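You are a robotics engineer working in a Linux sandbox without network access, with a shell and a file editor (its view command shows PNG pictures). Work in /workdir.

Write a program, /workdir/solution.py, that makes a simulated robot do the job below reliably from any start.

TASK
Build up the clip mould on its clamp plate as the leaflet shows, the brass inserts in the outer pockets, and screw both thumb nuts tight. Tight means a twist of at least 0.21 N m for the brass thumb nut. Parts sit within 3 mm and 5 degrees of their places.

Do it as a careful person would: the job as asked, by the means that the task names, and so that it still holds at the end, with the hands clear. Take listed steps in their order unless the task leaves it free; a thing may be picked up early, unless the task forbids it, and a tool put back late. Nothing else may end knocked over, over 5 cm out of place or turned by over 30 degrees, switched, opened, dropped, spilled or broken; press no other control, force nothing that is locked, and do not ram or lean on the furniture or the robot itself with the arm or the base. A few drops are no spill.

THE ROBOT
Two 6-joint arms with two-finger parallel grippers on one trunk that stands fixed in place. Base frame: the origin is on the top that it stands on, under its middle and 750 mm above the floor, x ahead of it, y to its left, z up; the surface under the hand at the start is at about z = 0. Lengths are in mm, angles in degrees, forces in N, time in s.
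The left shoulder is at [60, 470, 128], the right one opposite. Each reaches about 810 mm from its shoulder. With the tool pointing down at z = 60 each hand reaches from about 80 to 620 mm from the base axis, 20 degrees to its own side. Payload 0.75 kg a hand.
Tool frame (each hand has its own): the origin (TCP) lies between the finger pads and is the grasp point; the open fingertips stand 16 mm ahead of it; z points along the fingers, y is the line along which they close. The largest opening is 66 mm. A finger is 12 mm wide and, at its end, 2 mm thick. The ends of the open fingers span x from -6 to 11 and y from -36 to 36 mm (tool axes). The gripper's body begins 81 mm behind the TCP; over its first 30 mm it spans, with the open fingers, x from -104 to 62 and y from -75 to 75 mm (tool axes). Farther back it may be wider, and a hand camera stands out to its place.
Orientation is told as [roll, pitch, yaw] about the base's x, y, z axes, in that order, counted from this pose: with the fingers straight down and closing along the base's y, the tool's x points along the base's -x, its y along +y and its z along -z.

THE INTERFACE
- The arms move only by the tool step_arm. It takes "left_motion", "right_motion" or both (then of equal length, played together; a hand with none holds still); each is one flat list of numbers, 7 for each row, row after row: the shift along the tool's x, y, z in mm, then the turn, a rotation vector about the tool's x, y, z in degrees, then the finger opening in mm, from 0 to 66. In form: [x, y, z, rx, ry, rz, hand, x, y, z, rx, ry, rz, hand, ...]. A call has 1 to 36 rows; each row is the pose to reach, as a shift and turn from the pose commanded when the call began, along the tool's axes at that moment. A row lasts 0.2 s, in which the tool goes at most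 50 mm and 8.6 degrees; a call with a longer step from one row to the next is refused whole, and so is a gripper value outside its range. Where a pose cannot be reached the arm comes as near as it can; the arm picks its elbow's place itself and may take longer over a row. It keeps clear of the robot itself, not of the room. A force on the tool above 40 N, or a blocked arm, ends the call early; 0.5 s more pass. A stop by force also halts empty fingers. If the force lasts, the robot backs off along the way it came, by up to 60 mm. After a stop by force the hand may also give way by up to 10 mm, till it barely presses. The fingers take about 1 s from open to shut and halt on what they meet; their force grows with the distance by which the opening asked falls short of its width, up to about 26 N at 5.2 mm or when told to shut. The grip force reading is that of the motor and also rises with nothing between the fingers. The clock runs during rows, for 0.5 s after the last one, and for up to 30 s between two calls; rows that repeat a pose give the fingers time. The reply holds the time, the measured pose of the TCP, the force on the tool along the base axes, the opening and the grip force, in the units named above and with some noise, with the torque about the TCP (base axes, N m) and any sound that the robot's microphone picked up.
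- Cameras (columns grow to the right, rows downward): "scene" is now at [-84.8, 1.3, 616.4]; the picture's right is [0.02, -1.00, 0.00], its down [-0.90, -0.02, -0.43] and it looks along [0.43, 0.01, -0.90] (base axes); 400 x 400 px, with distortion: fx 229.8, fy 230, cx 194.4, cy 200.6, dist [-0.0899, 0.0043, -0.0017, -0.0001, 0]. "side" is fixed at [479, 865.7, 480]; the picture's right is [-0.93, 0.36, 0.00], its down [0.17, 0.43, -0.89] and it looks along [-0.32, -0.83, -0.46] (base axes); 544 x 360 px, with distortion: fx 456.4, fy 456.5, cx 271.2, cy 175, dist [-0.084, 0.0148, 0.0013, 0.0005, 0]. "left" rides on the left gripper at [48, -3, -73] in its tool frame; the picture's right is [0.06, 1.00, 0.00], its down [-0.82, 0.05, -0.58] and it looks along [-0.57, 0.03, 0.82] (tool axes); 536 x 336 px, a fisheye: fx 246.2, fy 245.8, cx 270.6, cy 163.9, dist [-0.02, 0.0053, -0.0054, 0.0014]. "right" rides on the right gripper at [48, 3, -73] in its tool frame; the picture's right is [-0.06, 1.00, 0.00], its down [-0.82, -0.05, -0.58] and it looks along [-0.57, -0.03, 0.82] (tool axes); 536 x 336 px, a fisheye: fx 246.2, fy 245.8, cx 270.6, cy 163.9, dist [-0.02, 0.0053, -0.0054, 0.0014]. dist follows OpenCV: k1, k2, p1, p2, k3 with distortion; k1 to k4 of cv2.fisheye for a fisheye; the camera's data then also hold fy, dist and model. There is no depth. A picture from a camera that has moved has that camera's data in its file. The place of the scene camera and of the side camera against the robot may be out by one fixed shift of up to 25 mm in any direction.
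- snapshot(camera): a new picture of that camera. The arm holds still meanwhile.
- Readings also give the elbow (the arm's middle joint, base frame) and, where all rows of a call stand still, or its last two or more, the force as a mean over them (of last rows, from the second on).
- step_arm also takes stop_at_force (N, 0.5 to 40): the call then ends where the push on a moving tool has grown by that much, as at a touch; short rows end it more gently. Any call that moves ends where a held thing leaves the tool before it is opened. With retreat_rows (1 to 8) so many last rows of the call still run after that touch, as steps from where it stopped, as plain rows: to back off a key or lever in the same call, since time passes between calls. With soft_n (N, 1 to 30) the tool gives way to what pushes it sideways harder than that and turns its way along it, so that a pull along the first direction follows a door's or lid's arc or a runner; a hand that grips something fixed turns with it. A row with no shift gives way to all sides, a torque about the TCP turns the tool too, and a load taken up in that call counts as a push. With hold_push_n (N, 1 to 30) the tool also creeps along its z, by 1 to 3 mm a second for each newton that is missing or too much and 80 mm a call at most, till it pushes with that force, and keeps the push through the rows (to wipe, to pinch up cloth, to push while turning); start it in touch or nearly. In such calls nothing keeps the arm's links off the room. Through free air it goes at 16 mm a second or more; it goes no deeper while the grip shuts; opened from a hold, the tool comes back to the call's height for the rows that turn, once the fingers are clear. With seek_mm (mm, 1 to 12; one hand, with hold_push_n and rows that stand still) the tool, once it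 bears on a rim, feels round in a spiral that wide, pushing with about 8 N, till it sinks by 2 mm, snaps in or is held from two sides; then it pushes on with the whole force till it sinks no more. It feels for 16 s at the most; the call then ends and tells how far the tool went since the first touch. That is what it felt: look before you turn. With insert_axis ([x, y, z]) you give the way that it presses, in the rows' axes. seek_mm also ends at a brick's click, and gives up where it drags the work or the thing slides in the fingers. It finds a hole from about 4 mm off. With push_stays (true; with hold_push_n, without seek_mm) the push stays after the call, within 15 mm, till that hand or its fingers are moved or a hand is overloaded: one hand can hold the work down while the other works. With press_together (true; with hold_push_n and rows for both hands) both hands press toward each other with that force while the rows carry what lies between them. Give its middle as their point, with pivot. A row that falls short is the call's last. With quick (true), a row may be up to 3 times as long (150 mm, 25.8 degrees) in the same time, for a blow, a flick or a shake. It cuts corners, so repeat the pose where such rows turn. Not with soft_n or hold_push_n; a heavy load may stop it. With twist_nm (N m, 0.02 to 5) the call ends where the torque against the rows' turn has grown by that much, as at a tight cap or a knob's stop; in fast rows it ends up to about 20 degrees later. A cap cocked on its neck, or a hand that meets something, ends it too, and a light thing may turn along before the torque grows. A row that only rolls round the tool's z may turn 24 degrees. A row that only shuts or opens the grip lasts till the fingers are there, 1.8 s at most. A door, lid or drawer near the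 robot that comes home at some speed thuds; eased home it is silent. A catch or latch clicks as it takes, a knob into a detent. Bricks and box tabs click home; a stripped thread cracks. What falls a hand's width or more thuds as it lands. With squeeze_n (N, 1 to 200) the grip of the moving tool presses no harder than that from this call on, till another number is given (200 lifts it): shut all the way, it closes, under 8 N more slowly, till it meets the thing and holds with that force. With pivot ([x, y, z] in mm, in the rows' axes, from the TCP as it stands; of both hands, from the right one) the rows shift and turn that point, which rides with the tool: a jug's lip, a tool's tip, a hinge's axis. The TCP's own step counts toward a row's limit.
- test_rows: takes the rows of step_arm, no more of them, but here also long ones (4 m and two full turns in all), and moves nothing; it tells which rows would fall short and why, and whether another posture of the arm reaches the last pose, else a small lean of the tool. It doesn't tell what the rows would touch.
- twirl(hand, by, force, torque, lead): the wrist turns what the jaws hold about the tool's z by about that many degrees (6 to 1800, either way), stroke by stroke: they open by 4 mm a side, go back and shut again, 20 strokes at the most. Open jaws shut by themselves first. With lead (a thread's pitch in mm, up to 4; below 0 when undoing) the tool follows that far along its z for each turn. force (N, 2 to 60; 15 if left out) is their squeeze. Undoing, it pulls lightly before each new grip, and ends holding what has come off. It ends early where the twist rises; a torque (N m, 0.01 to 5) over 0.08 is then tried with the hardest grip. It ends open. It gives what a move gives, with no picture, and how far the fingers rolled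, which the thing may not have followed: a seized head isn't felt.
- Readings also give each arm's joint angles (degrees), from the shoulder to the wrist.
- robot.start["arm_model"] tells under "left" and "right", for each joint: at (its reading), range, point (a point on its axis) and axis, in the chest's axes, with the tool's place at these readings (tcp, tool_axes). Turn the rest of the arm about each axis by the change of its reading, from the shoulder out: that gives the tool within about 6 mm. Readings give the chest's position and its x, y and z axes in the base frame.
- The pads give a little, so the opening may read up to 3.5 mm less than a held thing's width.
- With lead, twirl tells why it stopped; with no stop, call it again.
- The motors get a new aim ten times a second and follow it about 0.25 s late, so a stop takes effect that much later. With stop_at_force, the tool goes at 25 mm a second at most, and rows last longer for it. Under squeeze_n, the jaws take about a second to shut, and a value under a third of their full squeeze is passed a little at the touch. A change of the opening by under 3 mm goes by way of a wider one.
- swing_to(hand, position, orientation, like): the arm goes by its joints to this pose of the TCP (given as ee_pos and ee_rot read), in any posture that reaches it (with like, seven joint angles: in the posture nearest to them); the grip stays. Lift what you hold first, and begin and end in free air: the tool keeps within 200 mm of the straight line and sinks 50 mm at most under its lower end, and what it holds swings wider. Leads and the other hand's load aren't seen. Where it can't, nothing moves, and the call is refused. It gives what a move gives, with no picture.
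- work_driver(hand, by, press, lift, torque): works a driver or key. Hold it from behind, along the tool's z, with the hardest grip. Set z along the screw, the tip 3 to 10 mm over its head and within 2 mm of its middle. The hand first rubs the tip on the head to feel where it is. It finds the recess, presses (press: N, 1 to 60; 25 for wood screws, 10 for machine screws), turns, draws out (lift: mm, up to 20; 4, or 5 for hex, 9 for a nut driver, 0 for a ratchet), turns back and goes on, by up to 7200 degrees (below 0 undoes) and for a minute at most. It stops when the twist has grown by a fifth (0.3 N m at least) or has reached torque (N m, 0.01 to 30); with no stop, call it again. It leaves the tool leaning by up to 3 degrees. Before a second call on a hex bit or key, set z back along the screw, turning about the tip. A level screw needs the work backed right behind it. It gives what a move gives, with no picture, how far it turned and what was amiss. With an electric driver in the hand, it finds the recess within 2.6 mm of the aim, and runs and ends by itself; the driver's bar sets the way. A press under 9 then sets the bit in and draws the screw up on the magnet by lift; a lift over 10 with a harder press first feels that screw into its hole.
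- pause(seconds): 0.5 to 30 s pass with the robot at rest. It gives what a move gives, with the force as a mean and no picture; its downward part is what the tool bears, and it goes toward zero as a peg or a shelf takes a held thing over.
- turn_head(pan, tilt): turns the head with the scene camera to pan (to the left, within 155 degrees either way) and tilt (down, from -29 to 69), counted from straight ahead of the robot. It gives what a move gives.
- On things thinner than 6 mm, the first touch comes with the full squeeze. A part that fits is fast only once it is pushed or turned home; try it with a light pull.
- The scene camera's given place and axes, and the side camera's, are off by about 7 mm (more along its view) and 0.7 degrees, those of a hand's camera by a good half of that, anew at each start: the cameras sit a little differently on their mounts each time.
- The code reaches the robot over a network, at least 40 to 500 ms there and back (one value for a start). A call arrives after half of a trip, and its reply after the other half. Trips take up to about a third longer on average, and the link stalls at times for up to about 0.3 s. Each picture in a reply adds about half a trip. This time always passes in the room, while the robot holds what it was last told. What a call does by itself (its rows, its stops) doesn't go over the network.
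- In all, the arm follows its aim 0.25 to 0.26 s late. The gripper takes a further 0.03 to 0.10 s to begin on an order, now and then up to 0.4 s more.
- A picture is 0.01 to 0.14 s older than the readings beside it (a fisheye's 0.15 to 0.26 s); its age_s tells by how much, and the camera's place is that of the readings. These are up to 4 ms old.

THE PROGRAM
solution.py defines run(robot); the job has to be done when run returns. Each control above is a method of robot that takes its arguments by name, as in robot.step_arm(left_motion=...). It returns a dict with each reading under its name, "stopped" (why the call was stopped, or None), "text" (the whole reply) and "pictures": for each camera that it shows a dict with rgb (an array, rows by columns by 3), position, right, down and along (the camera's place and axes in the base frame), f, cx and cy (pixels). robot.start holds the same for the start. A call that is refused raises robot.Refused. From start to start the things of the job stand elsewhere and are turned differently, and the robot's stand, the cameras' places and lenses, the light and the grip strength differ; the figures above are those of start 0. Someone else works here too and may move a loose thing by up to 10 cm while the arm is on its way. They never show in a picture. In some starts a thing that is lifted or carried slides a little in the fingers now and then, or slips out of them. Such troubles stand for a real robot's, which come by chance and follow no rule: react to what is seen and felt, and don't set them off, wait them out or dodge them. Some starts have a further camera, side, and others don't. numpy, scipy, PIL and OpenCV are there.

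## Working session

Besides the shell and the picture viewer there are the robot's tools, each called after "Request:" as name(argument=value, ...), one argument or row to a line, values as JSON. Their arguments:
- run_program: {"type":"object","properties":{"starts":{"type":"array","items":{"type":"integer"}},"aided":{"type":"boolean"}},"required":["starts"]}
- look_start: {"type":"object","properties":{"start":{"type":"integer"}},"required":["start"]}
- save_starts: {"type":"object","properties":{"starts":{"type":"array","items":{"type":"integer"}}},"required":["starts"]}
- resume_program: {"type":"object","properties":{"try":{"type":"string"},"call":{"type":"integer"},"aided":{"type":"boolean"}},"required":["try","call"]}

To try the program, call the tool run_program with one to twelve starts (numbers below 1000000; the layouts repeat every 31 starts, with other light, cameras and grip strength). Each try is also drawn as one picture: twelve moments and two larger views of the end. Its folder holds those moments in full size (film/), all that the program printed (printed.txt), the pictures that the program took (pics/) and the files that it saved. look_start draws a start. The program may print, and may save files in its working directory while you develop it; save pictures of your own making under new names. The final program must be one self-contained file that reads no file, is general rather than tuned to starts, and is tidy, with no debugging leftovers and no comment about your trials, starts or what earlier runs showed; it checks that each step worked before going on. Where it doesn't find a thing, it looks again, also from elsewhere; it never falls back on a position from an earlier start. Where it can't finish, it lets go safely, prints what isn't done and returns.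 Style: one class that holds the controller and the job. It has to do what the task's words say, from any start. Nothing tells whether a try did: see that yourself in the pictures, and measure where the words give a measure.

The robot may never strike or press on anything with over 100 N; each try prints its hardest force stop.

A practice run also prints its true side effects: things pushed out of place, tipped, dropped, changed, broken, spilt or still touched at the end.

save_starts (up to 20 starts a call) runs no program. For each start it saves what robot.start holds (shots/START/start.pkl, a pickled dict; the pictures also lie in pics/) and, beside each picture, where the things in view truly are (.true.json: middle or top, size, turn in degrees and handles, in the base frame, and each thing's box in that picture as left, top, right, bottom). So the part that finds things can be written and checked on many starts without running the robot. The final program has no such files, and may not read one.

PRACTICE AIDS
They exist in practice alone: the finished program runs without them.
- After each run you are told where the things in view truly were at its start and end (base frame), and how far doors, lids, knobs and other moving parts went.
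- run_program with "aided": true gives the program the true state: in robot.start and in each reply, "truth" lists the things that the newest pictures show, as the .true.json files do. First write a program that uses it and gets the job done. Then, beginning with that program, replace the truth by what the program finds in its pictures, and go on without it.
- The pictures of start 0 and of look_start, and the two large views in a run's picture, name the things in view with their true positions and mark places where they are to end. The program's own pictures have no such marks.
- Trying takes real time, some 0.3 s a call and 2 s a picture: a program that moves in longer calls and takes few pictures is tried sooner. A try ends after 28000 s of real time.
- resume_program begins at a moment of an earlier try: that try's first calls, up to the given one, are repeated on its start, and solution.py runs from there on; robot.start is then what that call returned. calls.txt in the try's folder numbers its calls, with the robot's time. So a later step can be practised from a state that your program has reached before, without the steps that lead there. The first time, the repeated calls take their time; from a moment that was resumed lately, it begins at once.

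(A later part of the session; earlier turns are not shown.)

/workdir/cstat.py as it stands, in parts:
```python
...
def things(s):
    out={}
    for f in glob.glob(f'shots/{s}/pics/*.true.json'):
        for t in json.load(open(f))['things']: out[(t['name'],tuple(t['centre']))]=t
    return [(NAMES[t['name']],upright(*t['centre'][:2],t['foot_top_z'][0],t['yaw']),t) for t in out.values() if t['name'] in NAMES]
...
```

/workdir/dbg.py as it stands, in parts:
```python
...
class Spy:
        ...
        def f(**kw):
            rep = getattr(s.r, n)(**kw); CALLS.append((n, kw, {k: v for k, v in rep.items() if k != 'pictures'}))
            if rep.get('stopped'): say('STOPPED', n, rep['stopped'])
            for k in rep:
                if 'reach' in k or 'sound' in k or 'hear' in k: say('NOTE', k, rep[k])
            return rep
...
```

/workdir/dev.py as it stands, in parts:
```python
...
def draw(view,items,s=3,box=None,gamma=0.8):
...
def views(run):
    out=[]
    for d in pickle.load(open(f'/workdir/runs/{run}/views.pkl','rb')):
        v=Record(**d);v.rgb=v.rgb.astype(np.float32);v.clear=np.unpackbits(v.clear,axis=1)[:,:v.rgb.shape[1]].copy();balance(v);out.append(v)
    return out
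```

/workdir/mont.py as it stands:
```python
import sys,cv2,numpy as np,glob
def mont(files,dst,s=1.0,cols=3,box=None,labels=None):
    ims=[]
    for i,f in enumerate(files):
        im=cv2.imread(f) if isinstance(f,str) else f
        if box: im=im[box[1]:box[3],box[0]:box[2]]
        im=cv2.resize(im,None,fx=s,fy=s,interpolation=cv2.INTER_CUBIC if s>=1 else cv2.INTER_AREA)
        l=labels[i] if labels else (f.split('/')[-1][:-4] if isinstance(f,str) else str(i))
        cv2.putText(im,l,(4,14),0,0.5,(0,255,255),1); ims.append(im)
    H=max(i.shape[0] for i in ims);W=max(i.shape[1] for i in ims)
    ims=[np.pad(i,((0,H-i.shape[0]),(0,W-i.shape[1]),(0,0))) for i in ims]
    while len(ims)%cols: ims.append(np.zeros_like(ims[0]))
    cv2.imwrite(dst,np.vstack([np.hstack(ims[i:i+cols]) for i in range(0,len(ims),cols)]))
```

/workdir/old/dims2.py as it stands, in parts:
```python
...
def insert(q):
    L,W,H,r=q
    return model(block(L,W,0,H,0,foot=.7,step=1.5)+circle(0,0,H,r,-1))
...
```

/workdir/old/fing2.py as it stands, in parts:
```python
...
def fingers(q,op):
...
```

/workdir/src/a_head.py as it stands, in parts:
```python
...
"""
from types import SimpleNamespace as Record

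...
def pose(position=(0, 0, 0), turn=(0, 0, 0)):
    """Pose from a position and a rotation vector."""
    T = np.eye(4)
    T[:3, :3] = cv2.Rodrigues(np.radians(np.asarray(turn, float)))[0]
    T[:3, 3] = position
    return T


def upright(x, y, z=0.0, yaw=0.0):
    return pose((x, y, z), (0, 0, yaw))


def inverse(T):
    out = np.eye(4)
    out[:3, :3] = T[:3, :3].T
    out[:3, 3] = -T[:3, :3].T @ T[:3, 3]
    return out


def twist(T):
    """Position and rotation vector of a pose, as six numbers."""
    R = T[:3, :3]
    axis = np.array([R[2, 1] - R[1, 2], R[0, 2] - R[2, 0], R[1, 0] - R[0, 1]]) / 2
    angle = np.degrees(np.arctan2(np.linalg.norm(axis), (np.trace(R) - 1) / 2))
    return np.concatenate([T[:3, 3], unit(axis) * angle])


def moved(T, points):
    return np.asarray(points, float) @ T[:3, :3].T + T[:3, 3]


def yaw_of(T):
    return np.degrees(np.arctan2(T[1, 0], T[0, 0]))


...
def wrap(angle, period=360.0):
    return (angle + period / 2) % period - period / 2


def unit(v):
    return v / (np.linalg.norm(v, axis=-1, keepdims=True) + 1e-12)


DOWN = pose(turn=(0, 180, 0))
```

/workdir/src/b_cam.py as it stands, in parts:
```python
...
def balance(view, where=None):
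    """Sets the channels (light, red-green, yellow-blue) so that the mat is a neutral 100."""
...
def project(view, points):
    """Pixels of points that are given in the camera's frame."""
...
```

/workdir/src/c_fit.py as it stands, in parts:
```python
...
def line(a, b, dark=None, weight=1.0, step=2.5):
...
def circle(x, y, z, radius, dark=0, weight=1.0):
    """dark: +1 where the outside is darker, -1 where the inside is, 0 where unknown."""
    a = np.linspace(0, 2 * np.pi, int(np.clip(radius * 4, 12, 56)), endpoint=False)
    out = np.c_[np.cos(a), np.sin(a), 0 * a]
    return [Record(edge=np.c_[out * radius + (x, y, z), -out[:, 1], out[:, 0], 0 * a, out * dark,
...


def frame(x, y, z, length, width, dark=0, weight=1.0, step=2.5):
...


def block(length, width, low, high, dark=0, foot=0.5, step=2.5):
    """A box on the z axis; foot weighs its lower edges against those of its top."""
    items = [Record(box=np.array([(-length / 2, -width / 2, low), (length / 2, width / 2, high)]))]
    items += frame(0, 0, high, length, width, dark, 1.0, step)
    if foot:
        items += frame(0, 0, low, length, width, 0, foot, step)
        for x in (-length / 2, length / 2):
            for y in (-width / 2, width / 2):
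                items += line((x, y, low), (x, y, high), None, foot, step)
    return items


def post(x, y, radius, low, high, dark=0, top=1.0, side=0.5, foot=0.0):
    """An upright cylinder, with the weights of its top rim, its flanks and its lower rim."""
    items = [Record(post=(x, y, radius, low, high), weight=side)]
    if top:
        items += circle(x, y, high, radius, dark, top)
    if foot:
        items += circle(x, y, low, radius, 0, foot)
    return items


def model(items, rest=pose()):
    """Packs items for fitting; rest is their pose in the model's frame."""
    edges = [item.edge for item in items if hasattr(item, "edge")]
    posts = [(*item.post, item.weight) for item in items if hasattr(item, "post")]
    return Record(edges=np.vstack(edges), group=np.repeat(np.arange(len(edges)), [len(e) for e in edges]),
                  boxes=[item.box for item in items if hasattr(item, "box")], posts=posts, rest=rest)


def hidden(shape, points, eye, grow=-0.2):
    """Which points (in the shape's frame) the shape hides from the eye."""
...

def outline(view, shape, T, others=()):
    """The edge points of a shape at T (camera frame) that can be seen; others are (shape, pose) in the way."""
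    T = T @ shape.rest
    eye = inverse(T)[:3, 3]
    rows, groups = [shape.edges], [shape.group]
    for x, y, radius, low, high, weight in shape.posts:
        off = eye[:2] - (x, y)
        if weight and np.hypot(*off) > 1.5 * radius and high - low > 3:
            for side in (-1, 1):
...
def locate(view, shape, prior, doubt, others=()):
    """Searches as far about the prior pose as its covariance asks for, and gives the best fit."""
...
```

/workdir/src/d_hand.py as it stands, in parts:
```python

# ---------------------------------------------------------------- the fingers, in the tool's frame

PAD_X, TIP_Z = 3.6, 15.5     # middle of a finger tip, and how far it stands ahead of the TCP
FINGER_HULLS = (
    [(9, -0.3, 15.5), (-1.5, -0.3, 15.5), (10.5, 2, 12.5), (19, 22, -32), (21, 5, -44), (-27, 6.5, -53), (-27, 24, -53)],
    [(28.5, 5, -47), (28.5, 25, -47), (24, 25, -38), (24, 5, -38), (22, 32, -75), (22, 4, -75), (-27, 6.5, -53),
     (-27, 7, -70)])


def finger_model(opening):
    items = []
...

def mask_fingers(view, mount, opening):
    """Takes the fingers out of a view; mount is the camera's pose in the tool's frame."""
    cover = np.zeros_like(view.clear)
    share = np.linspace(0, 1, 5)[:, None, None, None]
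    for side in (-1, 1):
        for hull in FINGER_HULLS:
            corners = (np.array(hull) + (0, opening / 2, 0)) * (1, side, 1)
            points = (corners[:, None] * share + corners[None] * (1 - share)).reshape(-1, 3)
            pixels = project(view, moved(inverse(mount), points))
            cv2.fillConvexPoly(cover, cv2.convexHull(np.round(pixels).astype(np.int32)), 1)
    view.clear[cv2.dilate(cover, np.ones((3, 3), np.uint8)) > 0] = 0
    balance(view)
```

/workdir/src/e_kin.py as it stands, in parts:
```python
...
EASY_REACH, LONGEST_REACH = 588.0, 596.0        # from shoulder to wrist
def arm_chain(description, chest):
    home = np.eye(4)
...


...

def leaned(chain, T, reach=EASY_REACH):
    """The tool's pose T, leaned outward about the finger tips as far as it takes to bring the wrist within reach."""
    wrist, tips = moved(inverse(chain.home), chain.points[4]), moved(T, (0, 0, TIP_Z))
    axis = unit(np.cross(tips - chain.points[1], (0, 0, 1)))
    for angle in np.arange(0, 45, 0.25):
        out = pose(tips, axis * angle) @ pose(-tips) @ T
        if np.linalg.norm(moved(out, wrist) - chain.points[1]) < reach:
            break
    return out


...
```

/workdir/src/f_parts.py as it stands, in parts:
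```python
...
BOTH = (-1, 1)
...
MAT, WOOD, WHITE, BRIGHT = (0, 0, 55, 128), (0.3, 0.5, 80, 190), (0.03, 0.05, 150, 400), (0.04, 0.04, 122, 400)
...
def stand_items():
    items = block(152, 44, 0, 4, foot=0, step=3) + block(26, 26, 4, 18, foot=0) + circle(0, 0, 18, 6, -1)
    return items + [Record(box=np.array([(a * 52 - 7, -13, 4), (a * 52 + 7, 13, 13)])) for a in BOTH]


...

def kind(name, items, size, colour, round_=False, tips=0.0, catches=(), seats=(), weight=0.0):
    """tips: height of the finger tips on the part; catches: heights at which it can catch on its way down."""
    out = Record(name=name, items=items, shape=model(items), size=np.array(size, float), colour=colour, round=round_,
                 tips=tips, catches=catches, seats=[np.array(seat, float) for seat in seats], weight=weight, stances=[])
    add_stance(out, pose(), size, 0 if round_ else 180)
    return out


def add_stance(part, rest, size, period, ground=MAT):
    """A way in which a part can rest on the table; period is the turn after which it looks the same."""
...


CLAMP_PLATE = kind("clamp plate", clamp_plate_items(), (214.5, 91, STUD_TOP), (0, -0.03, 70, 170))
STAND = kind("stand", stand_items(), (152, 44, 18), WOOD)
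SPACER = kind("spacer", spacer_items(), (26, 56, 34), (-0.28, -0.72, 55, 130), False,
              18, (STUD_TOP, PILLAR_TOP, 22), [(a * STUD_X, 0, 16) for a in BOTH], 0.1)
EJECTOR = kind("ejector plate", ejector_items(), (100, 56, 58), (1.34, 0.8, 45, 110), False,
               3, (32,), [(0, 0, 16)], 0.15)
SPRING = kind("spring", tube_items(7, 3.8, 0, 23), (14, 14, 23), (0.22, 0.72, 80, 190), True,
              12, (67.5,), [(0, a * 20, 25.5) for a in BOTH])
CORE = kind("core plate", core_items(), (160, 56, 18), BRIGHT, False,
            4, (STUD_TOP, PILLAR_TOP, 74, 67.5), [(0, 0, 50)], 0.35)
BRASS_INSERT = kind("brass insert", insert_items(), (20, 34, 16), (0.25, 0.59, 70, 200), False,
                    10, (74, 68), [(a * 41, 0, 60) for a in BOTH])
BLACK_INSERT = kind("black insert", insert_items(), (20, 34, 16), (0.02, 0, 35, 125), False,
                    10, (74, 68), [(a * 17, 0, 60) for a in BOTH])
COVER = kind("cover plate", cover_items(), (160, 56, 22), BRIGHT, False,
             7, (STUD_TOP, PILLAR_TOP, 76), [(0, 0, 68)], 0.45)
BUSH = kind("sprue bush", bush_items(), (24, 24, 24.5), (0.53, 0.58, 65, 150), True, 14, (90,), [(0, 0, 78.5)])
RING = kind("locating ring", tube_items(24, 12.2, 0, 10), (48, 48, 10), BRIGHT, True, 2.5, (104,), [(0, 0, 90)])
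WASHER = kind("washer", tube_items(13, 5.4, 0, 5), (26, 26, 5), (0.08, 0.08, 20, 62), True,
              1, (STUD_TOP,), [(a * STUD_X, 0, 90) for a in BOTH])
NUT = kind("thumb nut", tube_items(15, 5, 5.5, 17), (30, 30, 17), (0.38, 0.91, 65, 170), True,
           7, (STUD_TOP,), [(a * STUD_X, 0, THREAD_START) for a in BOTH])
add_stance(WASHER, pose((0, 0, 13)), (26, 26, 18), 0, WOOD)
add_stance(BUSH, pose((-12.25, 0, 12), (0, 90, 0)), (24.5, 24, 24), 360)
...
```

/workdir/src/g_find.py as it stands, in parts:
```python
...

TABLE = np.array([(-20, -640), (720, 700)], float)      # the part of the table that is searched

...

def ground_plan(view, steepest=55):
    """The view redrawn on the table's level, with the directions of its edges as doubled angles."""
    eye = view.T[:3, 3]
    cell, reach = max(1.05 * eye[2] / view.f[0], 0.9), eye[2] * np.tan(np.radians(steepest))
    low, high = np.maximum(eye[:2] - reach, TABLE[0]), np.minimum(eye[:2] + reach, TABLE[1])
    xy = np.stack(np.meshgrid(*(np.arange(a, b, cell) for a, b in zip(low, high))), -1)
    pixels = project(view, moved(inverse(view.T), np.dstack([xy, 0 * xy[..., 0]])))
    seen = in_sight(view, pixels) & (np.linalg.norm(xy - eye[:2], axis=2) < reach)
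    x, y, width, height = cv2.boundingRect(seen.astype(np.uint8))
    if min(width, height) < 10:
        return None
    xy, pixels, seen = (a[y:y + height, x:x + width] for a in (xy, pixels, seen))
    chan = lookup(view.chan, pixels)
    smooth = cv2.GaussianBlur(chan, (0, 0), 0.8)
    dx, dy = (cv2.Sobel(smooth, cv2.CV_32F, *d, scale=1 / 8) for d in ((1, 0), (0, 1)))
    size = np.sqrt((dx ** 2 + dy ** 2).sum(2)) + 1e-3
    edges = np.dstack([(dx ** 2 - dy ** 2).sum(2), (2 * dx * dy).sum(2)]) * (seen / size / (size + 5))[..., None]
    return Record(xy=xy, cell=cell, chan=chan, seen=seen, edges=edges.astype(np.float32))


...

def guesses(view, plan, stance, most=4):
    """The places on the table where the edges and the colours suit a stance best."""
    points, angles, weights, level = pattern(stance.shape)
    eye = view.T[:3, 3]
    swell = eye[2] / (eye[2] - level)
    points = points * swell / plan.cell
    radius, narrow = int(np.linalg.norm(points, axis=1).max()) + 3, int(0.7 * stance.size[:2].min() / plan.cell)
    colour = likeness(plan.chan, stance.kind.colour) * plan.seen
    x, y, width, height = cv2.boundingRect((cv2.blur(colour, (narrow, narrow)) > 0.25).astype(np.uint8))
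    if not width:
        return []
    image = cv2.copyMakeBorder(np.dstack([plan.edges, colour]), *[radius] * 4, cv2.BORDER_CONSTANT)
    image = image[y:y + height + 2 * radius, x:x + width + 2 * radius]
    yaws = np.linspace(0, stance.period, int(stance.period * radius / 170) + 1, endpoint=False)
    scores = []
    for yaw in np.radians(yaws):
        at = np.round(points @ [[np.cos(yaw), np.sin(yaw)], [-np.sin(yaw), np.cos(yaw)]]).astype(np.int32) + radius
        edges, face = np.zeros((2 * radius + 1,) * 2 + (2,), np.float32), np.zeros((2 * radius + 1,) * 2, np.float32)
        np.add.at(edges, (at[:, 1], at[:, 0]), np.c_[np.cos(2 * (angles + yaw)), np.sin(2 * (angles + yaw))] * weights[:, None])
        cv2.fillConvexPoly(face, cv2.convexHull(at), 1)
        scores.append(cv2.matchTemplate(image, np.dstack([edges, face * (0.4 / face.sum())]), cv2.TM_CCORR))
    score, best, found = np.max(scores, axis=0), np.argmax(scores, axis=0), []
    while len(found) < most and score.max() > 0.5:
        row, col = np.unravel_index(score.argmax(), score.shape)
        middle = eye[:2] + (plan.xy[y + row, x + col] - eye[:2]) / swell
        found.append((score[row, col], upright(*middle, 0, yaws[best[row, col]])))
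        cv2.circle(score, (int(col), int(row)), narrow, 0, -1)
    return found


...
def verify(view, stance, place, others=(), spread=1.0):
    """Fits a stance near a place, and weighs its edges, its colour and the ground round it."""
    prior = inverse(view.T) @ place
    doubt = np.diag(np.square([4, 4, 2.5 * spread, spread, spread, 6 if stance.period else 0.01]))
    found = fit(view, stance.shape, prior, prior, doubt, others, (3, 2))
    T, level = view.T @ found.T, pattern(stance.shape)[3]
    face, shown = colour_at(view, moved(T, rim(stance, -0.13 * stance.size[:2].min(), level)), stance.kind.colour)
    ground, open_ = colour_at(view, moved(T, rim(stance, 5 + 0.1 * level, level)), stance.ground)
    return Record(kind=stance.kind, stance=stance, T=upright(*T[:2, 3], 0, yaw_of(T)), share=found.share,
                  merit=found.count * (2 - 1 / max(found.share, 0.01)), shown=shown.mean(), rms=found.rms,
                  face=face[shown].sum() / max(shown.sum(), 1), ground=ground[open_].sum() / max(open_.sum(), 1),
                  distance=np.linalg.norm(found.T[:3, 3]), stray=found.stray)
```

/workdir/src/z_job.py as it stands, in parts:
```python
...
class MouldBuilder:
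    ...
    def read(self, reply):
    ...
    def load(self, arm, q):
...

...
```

```bash
cd /workdir && awk '/^def run/{n++} n>=1' runs/016_start0/solution.py | tail -36; cut -c1-170 runs/016_start0/dbg.txt | grep -v " fit " | tail -42; python - <<'E'
import sys;sys.path.insert(0,'/workdir')
from dev import *
fs=sorted(glob.glob('runs/014_start0/pics/*right.png'))[-9:]
fs=[f for f in fs][:6]
mont(fs,'v/a.png',1.4,3,(100,0,440,240))
E
```

```text
def run(robot):
    b,e=restore(robot,'/workdir/runs/015_start0/cp_on.pkl');L,R=b.arms;arm=R
    def st(tag): say(tag,'z %.1f'%b.tool(arm)[2,3],'xy',(b.tool(arm)@(0,0,10,1))[:2]-(b.place(MOULD)@(-66,0,0,1))[:2],'roll %.1f lag %.2f'%(arm.q[5],arm.aim[5]-arm.q[5]),'open',arm.opening,b.reply['right_grip_force'],'F',np.array(b.reply['right_force']),'M',b.reply['right_ft_torque'])
    def nut():
        v=b.look(arm);b.sight(arm,v,model(b.built),MOULD)
        r=locate(v,NUT.shape,inverse(v.T)@b.place(MOULD)@pose((-66,0,100)),(.5,.5,4,1,1,.01));T=inverse(b.place(MOULD))@v.T@r.T;say('nut',twist(T),r.share);return T[2,3]
    try:
        st('start');b.set_jaws(arm,0,squeeze_n=10);st('light')
        for i in range(7):
            m=b.roll(arm,160-arm.q[5]);st('turned')
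            b.set_jaws(arm,38);z=nut()
            b.roll(arm,-160-arm.q[5]);st('back');z=nut()
            T=b.tool(arm);goal=upright(*(b.place(MOULD)@(-66,0,0,1))[:2],z+7+TIP_Z,yaw_of(T)+180)@DOWN
            b.settle(arm,goal,(0,0,10),(1,2.5,1),3);st('settled')
            if abs(m)>0.12: break
            b.set_jaws(arm,0);st('shut')
        checkpoint(b,'seated')
        b.set_jaws(arm,0,squeeze_n=200);st('hard')
        for i in range(25):
            m=b.roll(arm,3);st('step')
            if abs(m)>0.45: break
        b.roll(arm,-(arm.aim[5]-arm.q[5]));st('relaxed');b.set_jaws(arm,38);nut()
    except Trouble as t: print('trouble',t)
    finally: dump()
[36] shut z 119.3 xy [-1.32 -0.23] roll -159.7 lag -0.14 open 27.8 9.3 F [2.3 7.  5.7] M [-0.17, 0.04, -0.03]
[37] turned z 118.7 xy [-0.63 -0.32] roll 159.5 lag 0.36 open 27.3 8.8 F [ 0.9  2.3 -0.5] M [0.18, 0.02, 0.06]
[39] nut [-65.79   0.41  96.47  -0.34  -0.07  -0.  ] 0.8087764379298394
[40] back z 118.7 xy [ 0.2 -2.3] roll -159.5 lag -0.32 open 38.3 0.1 F [3.3 5.2 2.9] M [-0.18, 0.05, 0.0]
[41] nut [-65.58   0.39  96.73   0.05   0.13  -0.  ] 0.7501002283262446
[44] settled z 118.3 xy [0.28 1.02] roll -159.2 lag -0.04 open 38.3 0.1 F [3.8 4.  0.9] M [0.01, 0.0, 0.03]
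[45] shut z 118.4 xy [-1.06 -0.23] roll -159.0 lag -0.24 open 27.8 9.0 F [-0.8 -3.   0.8] M [0.21, -0.08, -0.01]
[46] turned z 117.9 xy [-0.41 -0.38] roll 159.1 lag 0.65 open 27.5 8.1 F [-0.4 -1.5 -0.7] M [0.03, -0.18, 0.05]
[48] nut [-65.75   0.46  95.29  -0.23   0.42  -0.  ] 0.845948486901756
[49] back z 117.9 xy [-1.42 -0.06] roll -159.5 lag -0.33 open 38.6 0.1 F [-1.  -2.6 -1. ] M [0.18, -0.06, -0.04]
[50] nut [-65.65   0.43  95.22  -0.77  -0.69   0.  ] 0.7870685373180006
[53] settled z 118.1 xy [0.91 0.44] roll -159.7 lag -0.09 open 38.6 0.0 F [2.8 3.7 0.8] M [0.15, -0.09, -0.02]
[54] shut z 118.1 xy [-0.03  0.55] roll -159.6 lag -0.19 open 27.5 9.2 F [1.9 4.7 0. ] M [-0.1, 0.02, -0.01]
[54] CHECKPOINT seated
[55] hard z 118.1 xy [0.   0.61] roll -159.6 lag -0.19 open 27.3 25.4 F [0.9 1.3 0. ] M [0.04, -0.11, 0.01]
[56] step z 118.1 xy [-0.03  0.57] roll -157.0 lag 0.24 open 27.3 24.8 F [3.2 4.9 0.7] M [-0.11, 0.04, 0.07]
[57] step z 118.1 xy [-0.    0.48] roll -154.2 lag 0.41 open 27.3 25.0 F [ 1.   1.3 -0.1] M [0.02, -0.1, 0.04]
[58] step z 118.1 xy [-0.03  0.48] roll -151.1 lag 0.34 open 27.0 25.9 F [ 0.8 -0.1  0.4] M [0.11, 0.02, 0.04]
[59] step z 118.1 xy [-0.01  0.49] roll -148.2 lag 0.41 open 27.0 25.0 F [ 1.6  1.  -0.3] M [0.12, 0.07, 0.04]
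[60] step z 118.0 xy [-0.02  0.46] roll -145.1 lag 0.31 open 27.0 25.2 F [1.5 2.1 0.6] M [0.09, 0.05, 0.07]
[61] step z 118.0 xy [-0.02  0.47] roll -142.1 lag 0.31 open 27.0 24.9 F [ 1.5  0.2 -0.2] M [0.12, 0.02, 0.03]
[62] step z 118.0 xy [-0.01  0.46] roll -139.1 lag 0.31 open 27.0 25.0 F [1.  0.8 0. ] M [0.17, 0.03, 0.04]
[63] step z 118.0 xy [-0.05  0.33] roll -136.1 lag 0.31 open 27.0 25.2 F [1.6 0.3 0. ] M [0.16, 0.02, 0.07]
[64] step z 118.0 xy [-0.05  0.35] roll -133.1 lag 0.34 open 27.0 25.4 F [ 1.7  1.5 -0.2] M [0.17, 0.07, 0.05]
[65] step z 118.0 xy [-0.04  0.33] roll -130.2 lag 0.41 open 27.0 25.0 F [1.6 2.4 0.7] M [0.03, 0.14, 0.04]
[66] step z 118.0 xy [-0.04  0.36] roll -127.1 lag 0.34 open 27.0 24.4 F [0.6 1.1 0. ] M [0.2, 0.06, 0.05]
[67] step z 118.0 xy [-0.06  0.33] roll -123.9 lag 0.14 open 27.0 24.7 F [3.  3.9 0.9] M [0.07, 0.16, 0.03]
[68] step z 118.0 xy [-0.04  0.26] roll -121.2 lag 0.41 open 27.0 24.6 F [1.2 1.3 0.6] M [0.16, 0.05, 0.05]
[69] step z 117.9 xy [-0.04  0.24] roll -117.9 lag 0.11 open 27.0 25.1 F [0.7 0.9 0.1] M [0.17, -0.03, 0.06]
[70] step z 117.9 xy [-0.12  0.26] roll -115.1 lag 0.31 open 27.0 25.2 F [ 1.6  1.2 -0.3] M [0.21, 0.03, 0.06]
[71] step z 117.9 xy [-0.13  0.24] roll -112.2 lag 0.41 open 27.0 25.2 F [1.7 1.7 0.1] M [0.17, 0.01, 0.05]
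[72] step z 117.9 xy [-0.12  0.26] roll -109.0 lag 0.21 open 27.0 25.1 F [4.  3.5 0.3] M [0.09, 0.12, 0.06]
[73] step z 117.9 xy [-0.14  0.25] roll -106.0 lag 0.23 open 27.0 24.9 F [1.3 1.7 0.1] M [0.19, 0.02, 0.02]
[74] step z 117.9 xy [-0.12  0.26] roll -103.1 lag 0.31 open 27.0 25.1 F [ 1.3  0.9 -0.7] M [0.24, 0.0, 0.05]
[75] step z 117.9 xy [-0.14  0.17] roll -100.1 lag 0.34 open 27.0 25.0 F [0.8 0.3 0.1] M [0.25, -0.04, 0.05]
[76] step z 117.9 xy [-0.1   0.17] roll -97.1 lag 0.33 open 27.0 25.3 F [ 0.7  0.7 -0.3] M [0.2, -0.05, 0.04]
[77] step z 117.9 xy [-0.09  0.14] roll -94.2 lag 0.40 open 27.0 25.0 F [ 0.7  1.6 -0.6] M [0.22, -0.01, 0.0]
[78] step z 117.8 xy [-0.1   0.16] roll -91.0 lag 0.23 open 27.0 25.3 F [ 1.4  0.8 -0.2] M [0.21, -0.05, 0.03]
[79] step z 117.8 xy [-0.2   0.15] roll -88.1 lag 0.33 open 27.0 25.8 F [3.6 6.6 1.4] M [0.03, 0.05, 0.07]
[80] step z 117.8 xy [-0.17  0.15] roll -85.0 lag 0.19 open 27.0 25.5 F [ 2.1  2.5 -0.1] M [0.16, 0.07, 0.05]
[81] relaxed z 117.8 xy [-0.18  0.16] roll -84.9 lag -0.07 open 27.0 25.0 F [3.4 3.  0.3] M [0.08, 0.01, 0.0]
[83] nut [-65.9   -0.21  95.83   0.17   0.23  -0.  ] 0.7086512809857682
```

View /workdir/v/a.png

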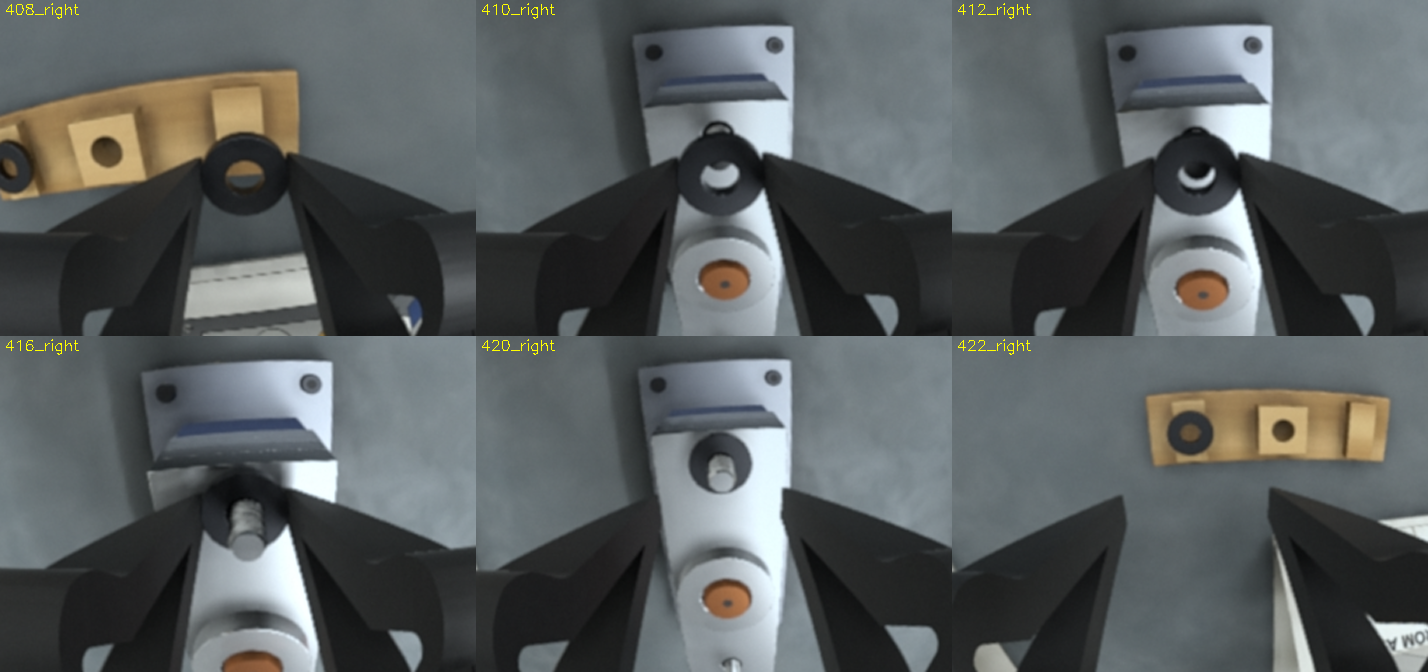

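```bash
cd /workdir && cp -r src old/src_v2 && python - <<'E'
import sys;sys.path.insert(0,'/workdir')
from cstat import *
print([(s,t['foot_top_z'],t['tilt']) for s in range(31) for k,T,t in things(s) if (t['tilt'] or t['foot_top_z'][0]>1) and not (k is WASHER and t['foot_top_z'][0]==13 and not t['tilt'])])
st=pickle.load(open('shots/0/start.pkl','rb'))
for h in ('left','right'):
    c=arm_chain(st['arm_model'][h],st['chest position']);print(c.limits.T,c.axes.round(2).tolist(),moved(inverse(c.home),c.points[4]),c.points[:2])
E
grep -h STOPPED runs/*/dbg.txt | cut -c1-200 | sort | uniq | head
```

```text
[(7, [-2.0, 26.0], 90)]
[[-175. -104.    2. -175. -105. -175.]
 [ 175.   70.  178.  175.  126.  175.]] [[0.0, 0.0, -1.0], [0.79, 0.61, 0.0], [0.79, 0.61, 0.0], [-0.59, 0.77, -0.25], [0.79, 0.61, 0.0], [0.01, -0.01, 1.0]] [  -0.14   -0.   -199.72] [[ 60.  469.9  80. ]
 [ 60.  469.9 128. ]]
[[-175. -104.    2. -175. -105. -175.]
 [ 175.   70.  178.  175.  126.  175.]] [[0.0, 0.0, 1.0], [-0.77, 0.64, 0.0], [-0.77, 0.64, 0.0], [0.63, 0.76, 0.16], [-0.77, 0.64, 0.0], [-0.01, -0.01, -1.0]] [  -0.06    0.1  -199.82] [[  60.  -470.1   80. ]
 [  60.  -470.1  128. ]]
[20] STOPPED twirl the grip shut on nothing
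[22] STOPPED twirl the jaws are shut, and hold nothing
```

```bash
cd /workdir && python - <<'E'
def sub(p,a,b):
    s=open(p).read(); assert s.count(a)==1,(p,a,s.count(a)); open(p,'w').write(s.replace(a,b))
sub('src/a_head.py',"from types import","from functools import lru_cache\nfrom types import")
sub('src/a_head.py',"""def moved(T, points):""","""def lifted(T, by):
    return pose((0, 0, by)) @ T


def moved(T, points):""")
sub('src/a_head.py',"""def yaw_of(T):""","""def apart(A, B):
    \"\"\"The level distance between two poses.\"\"\"
    return np.linalg.norm(A[:2, 3] - B[:2, 3])


def yaw_of(T):""")
# models get bounds, and a distance
sub('src/c_fit.py',"""    return Record(edges=np.vstack(edges), group=np.repeat(np.arange(len(edges)), [len(e) for e in edges]),
                  boxes=[item.box for item in items if hasattr(item, "box")], posts=posts, rest=rest)
""","""    boxes = [item.box for item in items if hasattr(item, "box")]
    corners = np.vstack(boxes + [[(x - r, y - r, low), (x + r, y + r, high)] for x, y, r, low, high, _ in posts])
    return Record(edges=np.vstack(edges), group=np.repeat(np.arange(len(edges)), [len(e) for e in edges]),
                  boxes=boxes, posts=posts, low=corners.min(0), high=corners.max(0), rest=rest)


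def gap(shape, T, points, enough=30.0):
    \"\"\"How far the nearest of some points is from a shape at T; below zero inside it.\"\"\"
    points = moved(inverse(T @ shape.rest), points)
    points = points[((points > shape.low - enough) & (points < shape.high + enough)).all(1)]
    if not len(points):
        return enough
    outside = [np.maximum(low - points, points - high) for low, high in shape.boxes]
    outside += [np.c_[np.hypot(*(points[:, :2] - (x, y)).T) - r, np.maximum(low - points[:, 2], points[:, 2] - high)]
                for x, y, r, low, high, _ in shape.posts]
    return min(enough, *((np.linalg.norm(np.maximum(d, 0), axis=1) + np.minimum(d.max(1), 0)).min() for d in outside))
""")
sub('src/c_fit.py',"""def post(x, y,""","""def solid(low, high):
    \"\"\"A box whose edges are not looked for.\"\"\"
    return [Record(box=np.array([low, high], float))]


def post(x, y,""")
sub('src/c_fit.py',"""    items = [Record(box=np.array([(-length / 2, -width / 2, low), (length / 2, width / 2, high)]))]
""","""    items = solid((-length / 2, -width / 2, low), (length / 2, width / 2, high))
""")
sub('src/c_fit.py',"""def outline(view,""","""def behind(shape, T, point, eye, grow=2.0):
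    \"\"\"Whether a shape at T covers a point as seen from the eye.\"\"\"
    back = inverse(T @ shape.rest)
    return hidden(shape, moved(back, [point]), moved(back, eye), grow)[0]


def outline(view,""")
s=open('src/d_hand.py').read()
s=s.replace("# ---------------------------------------------------------------- the fingers, in the tool's frame","# ---------------------------------------------------------------- the gripper, in the tool's frame")
s=s.replace("""     (-27, 7, -70)])
""","""     (-27, 7, -70)])
HAND_BOXES = (((-35, -75, -111), (35, 75, -81)), ((35, -15, -95), (62, 15, -65)),
              ((-104, -25, -150), (-50, 25, -100)), ((-40, -40, -220), (40, 40, -111)))
""")
s=s[:s.index("def mask_fingers")]+'''def finger_points(opening, count):
    """Points all over each convex piece of the fingers."""
    share = np.linspace(0, 1, count)[:, None, None]
    for side in (-1, 1):
        for hull in FINGER_HULLS:
            corners = (np.array(hull) + (0, opening / 2, 0)) * (1, side, 1)
            a, b = np.triu_indices(len(corners), 1)
            yield (corners[a] * share + corners[b] * (1 - share)).reshape(-1, 3)


@lru_cache(maxsize=None)
def hand_points(opening):
    points = list(finger_points(opening, 9))
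    for low, high in HAND_BOXES:
        axes = [np.linspace(a, b, int((b - a) / 12) + 2) for a, b in zip(low, high)]
        grid = np.stack(np.meshgrid(*axes), -1).reshape(-1, 3)
        points.append(grid[((grid == low) | (grid == high)).any(1)])
    return np.vstack(points)


def mask_fingers(view, mount, opening):
    """Takes the fingers out of a view; mount is the camera's pose in the tool's frame."""
    cover = np.zeros_like(view.clear)
    for points in finger_points(opening, 5):
        pixels = project(view, moved(inverse(mount), points))
        cv2.fillConvexPoly(cover, cv2.convexHull(np.round(pixels).astype(np.int32)), 1)
    view.clear[cv2.dilate(cover, np.ones((3, 3), np.uint8)) > 0] = 0
    balance(view)
'''
open('src/d_hand.py','w').write(s)
sub('src/e_kin.py','''def leaned(chain, T, reach=EASY_REACH):
    """The tool's pose T, leaned outward about the finger tips as far as it takes to bring the wrist within reach."""
    wrist, tips = moved(inverse(chain.home), chain.points[4]), moved(T, (0, 0, TIP_Z))
    axis = unit(np.cross(tips - chain.points[1], (0, 0, 1)))
    for angle in np.arange(0, 45, 0.25):
        out = pose(tips, axis * angle) @ pose(-tips) @ T
        if np.linalg.norm(moved(out, wrist) - chain.points[1]) < reach:
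            break
    return out
''','''def reach_of(chain, T):
    return np.linalg.norm(moved(T @ inverse(chain.home), chain.points[4]) - chain.points[1])


def leaned(chain, T, reach=EASY_REACH):
    """The tool's pose T, leaned outward about the finger tips as far as it takes to bring the wrist within reach."""
    tips = moved(T, (0, 0, TIP_Z))
    axis = unit(np.cross(tips - chain.points[1], (0, 0, 1)))
    for _ in range(8):
        beyond = reach_of(chain, T) - reach
        if beyond < 0.2:
            break
        T = pose(tips, axis * min(beyond / 3.5, 8)) @ pose(-tips) @ T
    return T
''')
s=open('src/f_parts.py').read()
s=s.replace('''    items = block(152, 44, 0, 4, foot=0, step=3) + block(26, 26, 4, 18, foot=0) + circle(0, 0, 18, 6, -1)
    return items + [Record(box=np.array([(a * 52 - 7, -13, 4), (a * 52 + 7, 13, 13)])) for a in BOTH]
''','''    items = block(152, 44, 0, 4, foot=0, step=3) + block(28, 28, 4, 18, foot=0) + circle(0, 0, 18, 6, -1)
    return items + [item for a in BOTH for item in solid((a * 52 - 8.5, -17.5, 4), (a * 52 + 8.5, 17.5, 13))]


def leaflet_items():
    """The leaflet's board, before it is leaned back."""
    items = line((0, -210, 0), (0, 210, 0), (0, 0, -1), step=6) + solid((0.5, -210, 0), (150, 210, 297))
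    return items + [item for a in BOTH for item in line((0, a * 210, 0), (0, a * 210, 110), (0, a, 0), step=3)]


def corner_items():
    """A leaflet that stands far to the right, of which the left corner of its foot shows."""
    return (line((0, 0, 0), (0, -130, 0), (0, 0, -1), step=3) + line((0, 0, 0), (130, 0, 0), (0, 1, 0), step=3)
            + [item for z in range(0, 260, 40) for item in solid((0.47 * z + 1, -420, z), (190, -1, z + 40))])


def body_items(feet):
    """The robot's own feet and the post of its head."""
    items = post(0, 0, 54, 0, 48) + [item for z in range(40, 560, 40) for item in post(-0.138 * z, 0, 30, z, z + 40)]
    return items + [item for x, y in feet for item in post(x, y, 104, 0, 14) + post(x, y, 72, 0, 180)]
''')
s=s[:s.index("def kind(")]+'''def kind(name, items, size, colour, round_=False, tips=0.0, catches=(), seats=(), weight=0.0, rest=pose()):
    """tips: height of the finger tips on the part; catches: heights at which it can catch on its way down."""
    part = Record(name=name, items=items, shape=model(items), size=np.array(size, float), colour=colour, round=round_,
                  tips=tips, catches=catches, seats=list(seats), weight=weight)
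    part.stances = [stance_of(part, rest, size, 0 if round_ else 180)]
    return part


def stance_of(part, rest, size, period, ground=MAT):
    """A way in which a part can rest; period is the turn after which it looks the same."""
    return Record(kind=part, rest=rest, shape=model(part.items, rest), size=np.array(size, float), period=period,
                  ground=ground, upright=rest[2, 2] > 0.8)


LEAFLET = kind("leaflet", leaflet_items(), (200, 420, 265), WHITE, rest=pose(turn=(0, 25, 0)))
FAR_LEAFLET = kind("leaflet", corner_items(), (100, 100, 265), WHITE)
'''+s[s.index("CLAMP_PLATE = kind"):s.index("add_stance(WASHER")]+'''WASHER.stances.append(stance_of(WASHER, pose((0, 0, 13)), (26, 26, 18), 0, WOOD))
BUSH.stances.append(stance_of(BUSH, pose((-12.25, 0, 12), (0, 90, 0)), (24.5, 24, 24), 360))
SPRING.stances.append(stance_of(SPRING, pose((-11.5, 0, 7), (0, 90, 0)), (23, 14, 14), 180))
ORDER = [SPACER, EJECTOR, SPRING, CORE, BRASS_INSERT, BLACK_INSERT, COVER, BUSH, RING, WASHER, NUT]


def turns_of(period):
    """The turns that leave a thing looking the same."""
    return range(0, 360, period or 30)


def grips(stance):
    """Ways to take hold of a part in a stance, the plain ones first: the tool's pose in the part's frame."""
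    part = stance.kind
    middle = moved(stance.rest, (0, 0, part.tips + 4))
    for lean in (0, 12, -12, 25, -25, 45, -45):
        for yaw in range(0, stance.period or 90, 90):
            for shift in (0, -4) if part is EJECTOR else (0,):
                T = pose(middle, (0, 0, yaw)) @ DOWN @ pose((shift, 0, 0), (0, lean, 0)) @ pose((-PAD_X, 0, 4 - TIP_Z))
                lowest = moved(T, FINGER_HULLS[0][:2])[:, 2].min()
                T = inverse(stance.rest) @ lifted(T, max(1 - lowest, 0))
                width = part.size[np.abs(T[:3, 1]).argmax()]
                if width < 60 and T[2, 2] < -0.6:
                    yield Record(T=T, width=width, opening=min(width + 16, 66), lean=abs(lean))
'''
open('src/f_parts.py','w').write(s)

s=open('src/g_find.py').read()
s=s.replace('''def ground_plan(view, steepest=55):
    """The view redrawn on the table's level, with the directions of its edges as doubled angles."""
    eye = view.T[:3, 3]
    cell, reach = max(1.05 * eye[2] / view.f[0], 0.9), eye[2] * np.tan(np.radians(steepest))
''','''def ground_plan(view):
    """The view redrawn on the table's level, with the directions of its edges as doubled angles."""
    eye = view.T[:3, 3]
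    cell, reach = max(1.05 * eye[2] / view.f[0], 1.0), 1.43 * eye[2]
''')
s=s.replace("TABLE = np.array([(-20, -640), (720, 700)], float)","TABLE = np.array([(-60, -700), (720, 720)], float)")
s=s.replace("""    while len(found) < most and score.max() > 0.5:""","""    while len(found) < most and score.max() > least:""").replace("def guesses(view, plan, stance, most=4):","def guesses(view, plan, stance, most=4, least=0.58):")
s=s.replace("found.append((score[row, col], upright(*middle, 0, yaws[best[row, col]])))","found.append(upright(*middle, 0, yaws[best[row, col]]))")
s=s[:s.index("    return Record(kind=stance.kind, stance=stance, T=upright")]+'''    return Record(kind=stance.kind, stance=stance, T=upright(*T[:2, 3], 0, yaw_of(T)), seen_at=T, share=found.share,
                  merit=found.count * (2 - 1 / max(found.share, 0.01)) * (1 if stance.upright else 0.8),
                  shown=shown.mean(), distance=np.linalg.norm(found.T[:3, 3]), misses=[],
                  face=face[shown].sum() / max(shown.sum(), 1), ground=ground[open_].sum() / max(open_.sum(), 1))


def middle_of(thing):
    shape = thing.stance.shape
    return moved(thing.T @ shape.rest, (0, 0, 5) if thing.kind is EJECTOR else (shape.low + shape.high) / 2)


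def clash(a, b, eye):
    """Whether two things take the same place in a view, so that only one of them can be real."""
    if {a.kind.name, b.kind.name} == {STAND.name, WASHER.name}:
        return False
    return behind(a.stance.shape, a.T, middle_of(b), eye) or behind(b.stance.shape, b.T, middle_of(a), eye)


def detect(view, kinds, fixed):
    """The things of these kinds that a view shows on the table; fixed are the (shape, pose) known to be there."""
    plan, eye = ground_plan(view), view.T[:3, 3]
    if plan is None:
        return []
    candidates = [verify(view, stance, place) for part in kinds for stance in part.stances
                  for place in guesses(view, plan, stance)
                  if not any(behind(shape, T, moved(place, (0, 0, 6)), eye) for shape, T in fixed)]
    things = []
    for thing in sorted(candidates, key=lambda thing: -thing.merit):
        if (thing.share > 0.8 and min(thing.face, thing.ground) > 0.35 and thing.shown > 0.85
                and not any(clash(thing, other, eye) for other in things)):
            things.append(thing)
    return things


def find_leaflets(view):
    """The leaflets in a view of the head's camera, as (shape, pose)."""
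    plan, found = ground_plan(view), []
    for stance, period, spread in ((LEAFLET.stances[0], 180, 20), (FAR_LEAFLET.stances[0], 360, 5)):
        places = guesses(view, plan, Record(**{**vars(stance), "period": period}))
        places = [upright(*T[:3, 3], wrap(yaw_of(T), period)) for T in places]
        fits = [locate(view, stance.shape, inverse(view.T) @ T, (5, spread, 0.5, 0.1, 0.1, 2))
                for T in places if abs(yaw_of(T)) < 45]
        best = max(fits, key=lambda result: result.count, default=None)
        if best and best.share > 0.65:
            found.append((stance.shape, view.T @ best.T))
    return found
'''
open('src/g_find.py','w').write(s)
E
cat > t1.py <<'E'
from dev import *
import time
ims=[]
for s in (1,4,6,7,11,14,17,27,29):
    v=views(f'019_start{s}')[2];t=time.time()
    plate=CLAMP_PLATE.stances[0]
    b=max([verify(v,plate,T,spread=4) for T in guesses(v,ground_plan(v),plate)],key=lambda r:r.share)
    b1=max([verify(v,plate,T) for T in guesses(v,ground_plan(v),plate)],key=lambda r:r.share)
    L=find_leaflets(v);print(s,twist(b.seen_at),twist(b1.seen_at),[twist(T)[[0,1,5]] for _,T in L],time.time()-t)
    ims.append(draw(v,[(sh,inverse(v.T)@T,()) for sh,T in L],1.3,(0,10,400,240),1))
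mont(ims,'v/a.png',1,3)
E
python t1.py
```

```text
1 [271.75   5.51  15.59  -4.41  -2.06  88.96] [277.01   3.56   0.12  -0.65   0.14  89.58] [array([535.41,  -4.16,  -0.33]), array([ 488.59, -558.32,   -0.26])] 4.5340256690979
4 [276.06 102.66  12.04  -4.67  -2.48  89.73] [279.42 102.91   0.53  -0.85   0.38  90.21] [array([567.24, 158.2 ,  -1.99]), array([ 503.25, -462.93,   -0.43])] 3.923738479614258
6 [210.87 -46.11  12.36  -0.44  -0.52  89.94] [214.44 -47.31   4.11  -0.8   -0.3   89.83] [array([481.45, -84.39,  -0.45]), array([ 425.99, -602.07,   -0.17])] 4.169025659561157
7 [294.11 -11.77  -3.75  -2.21   0.67  88.2 ] [291.96 -10.84  -0.58  -1.14   0.54  88.57] [array([571.79, -47.7 ,   2.86]), array([567.16,  40.92,   3.26])] 4.450281143188477
11 [269.29 205.47   9.04  -2.92  -4.31  90.64] [271.06 206.58   1.41  -1.09  -1.1   90.52] [array([ 491.92, -565.78,    0.23]), array([ 491.22, -357.37,    0.1 ])] 3.447664499282837
14 [275.5   51.11   7.43  -0.39  -0.94  89.33] [277.66  51.09   3.36  -0.43  -0.68  89.21] [array([541.86,  -5.02,  -0.03]), array([ 480.52, -498.68,   -0.95])] 4.350811243057251
17 [273.4  202.48   2.94  -1.65  -3.99  90.65] [272.82 202.12   1.26  -0.66  -1.13  90.7 ] [array([540.34, 202.39,   0.37]), array([ 482.47, -351.57,   -0.4 ])] 3.956038236618042
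27 [268.9   -9.36  15.    -2.18  -0.79  90.1 ] [274.29 -10.86   2.6   -1.12   0.17  90.36] [array([542.03, -26.59,  -0.17]), array([541.86,  -4.17,   0.2 ])] 4.599015474319458
29 [267.68  59.83   5.67  -3.13  -2.81  89.15] [268.4   59.44   2.22  -1.53  -0.9   89.23] [array([526.48,  26.03,  -2.22]), array([ 468.15, -489.76,   -0.29])] 3.0388619899749756
```

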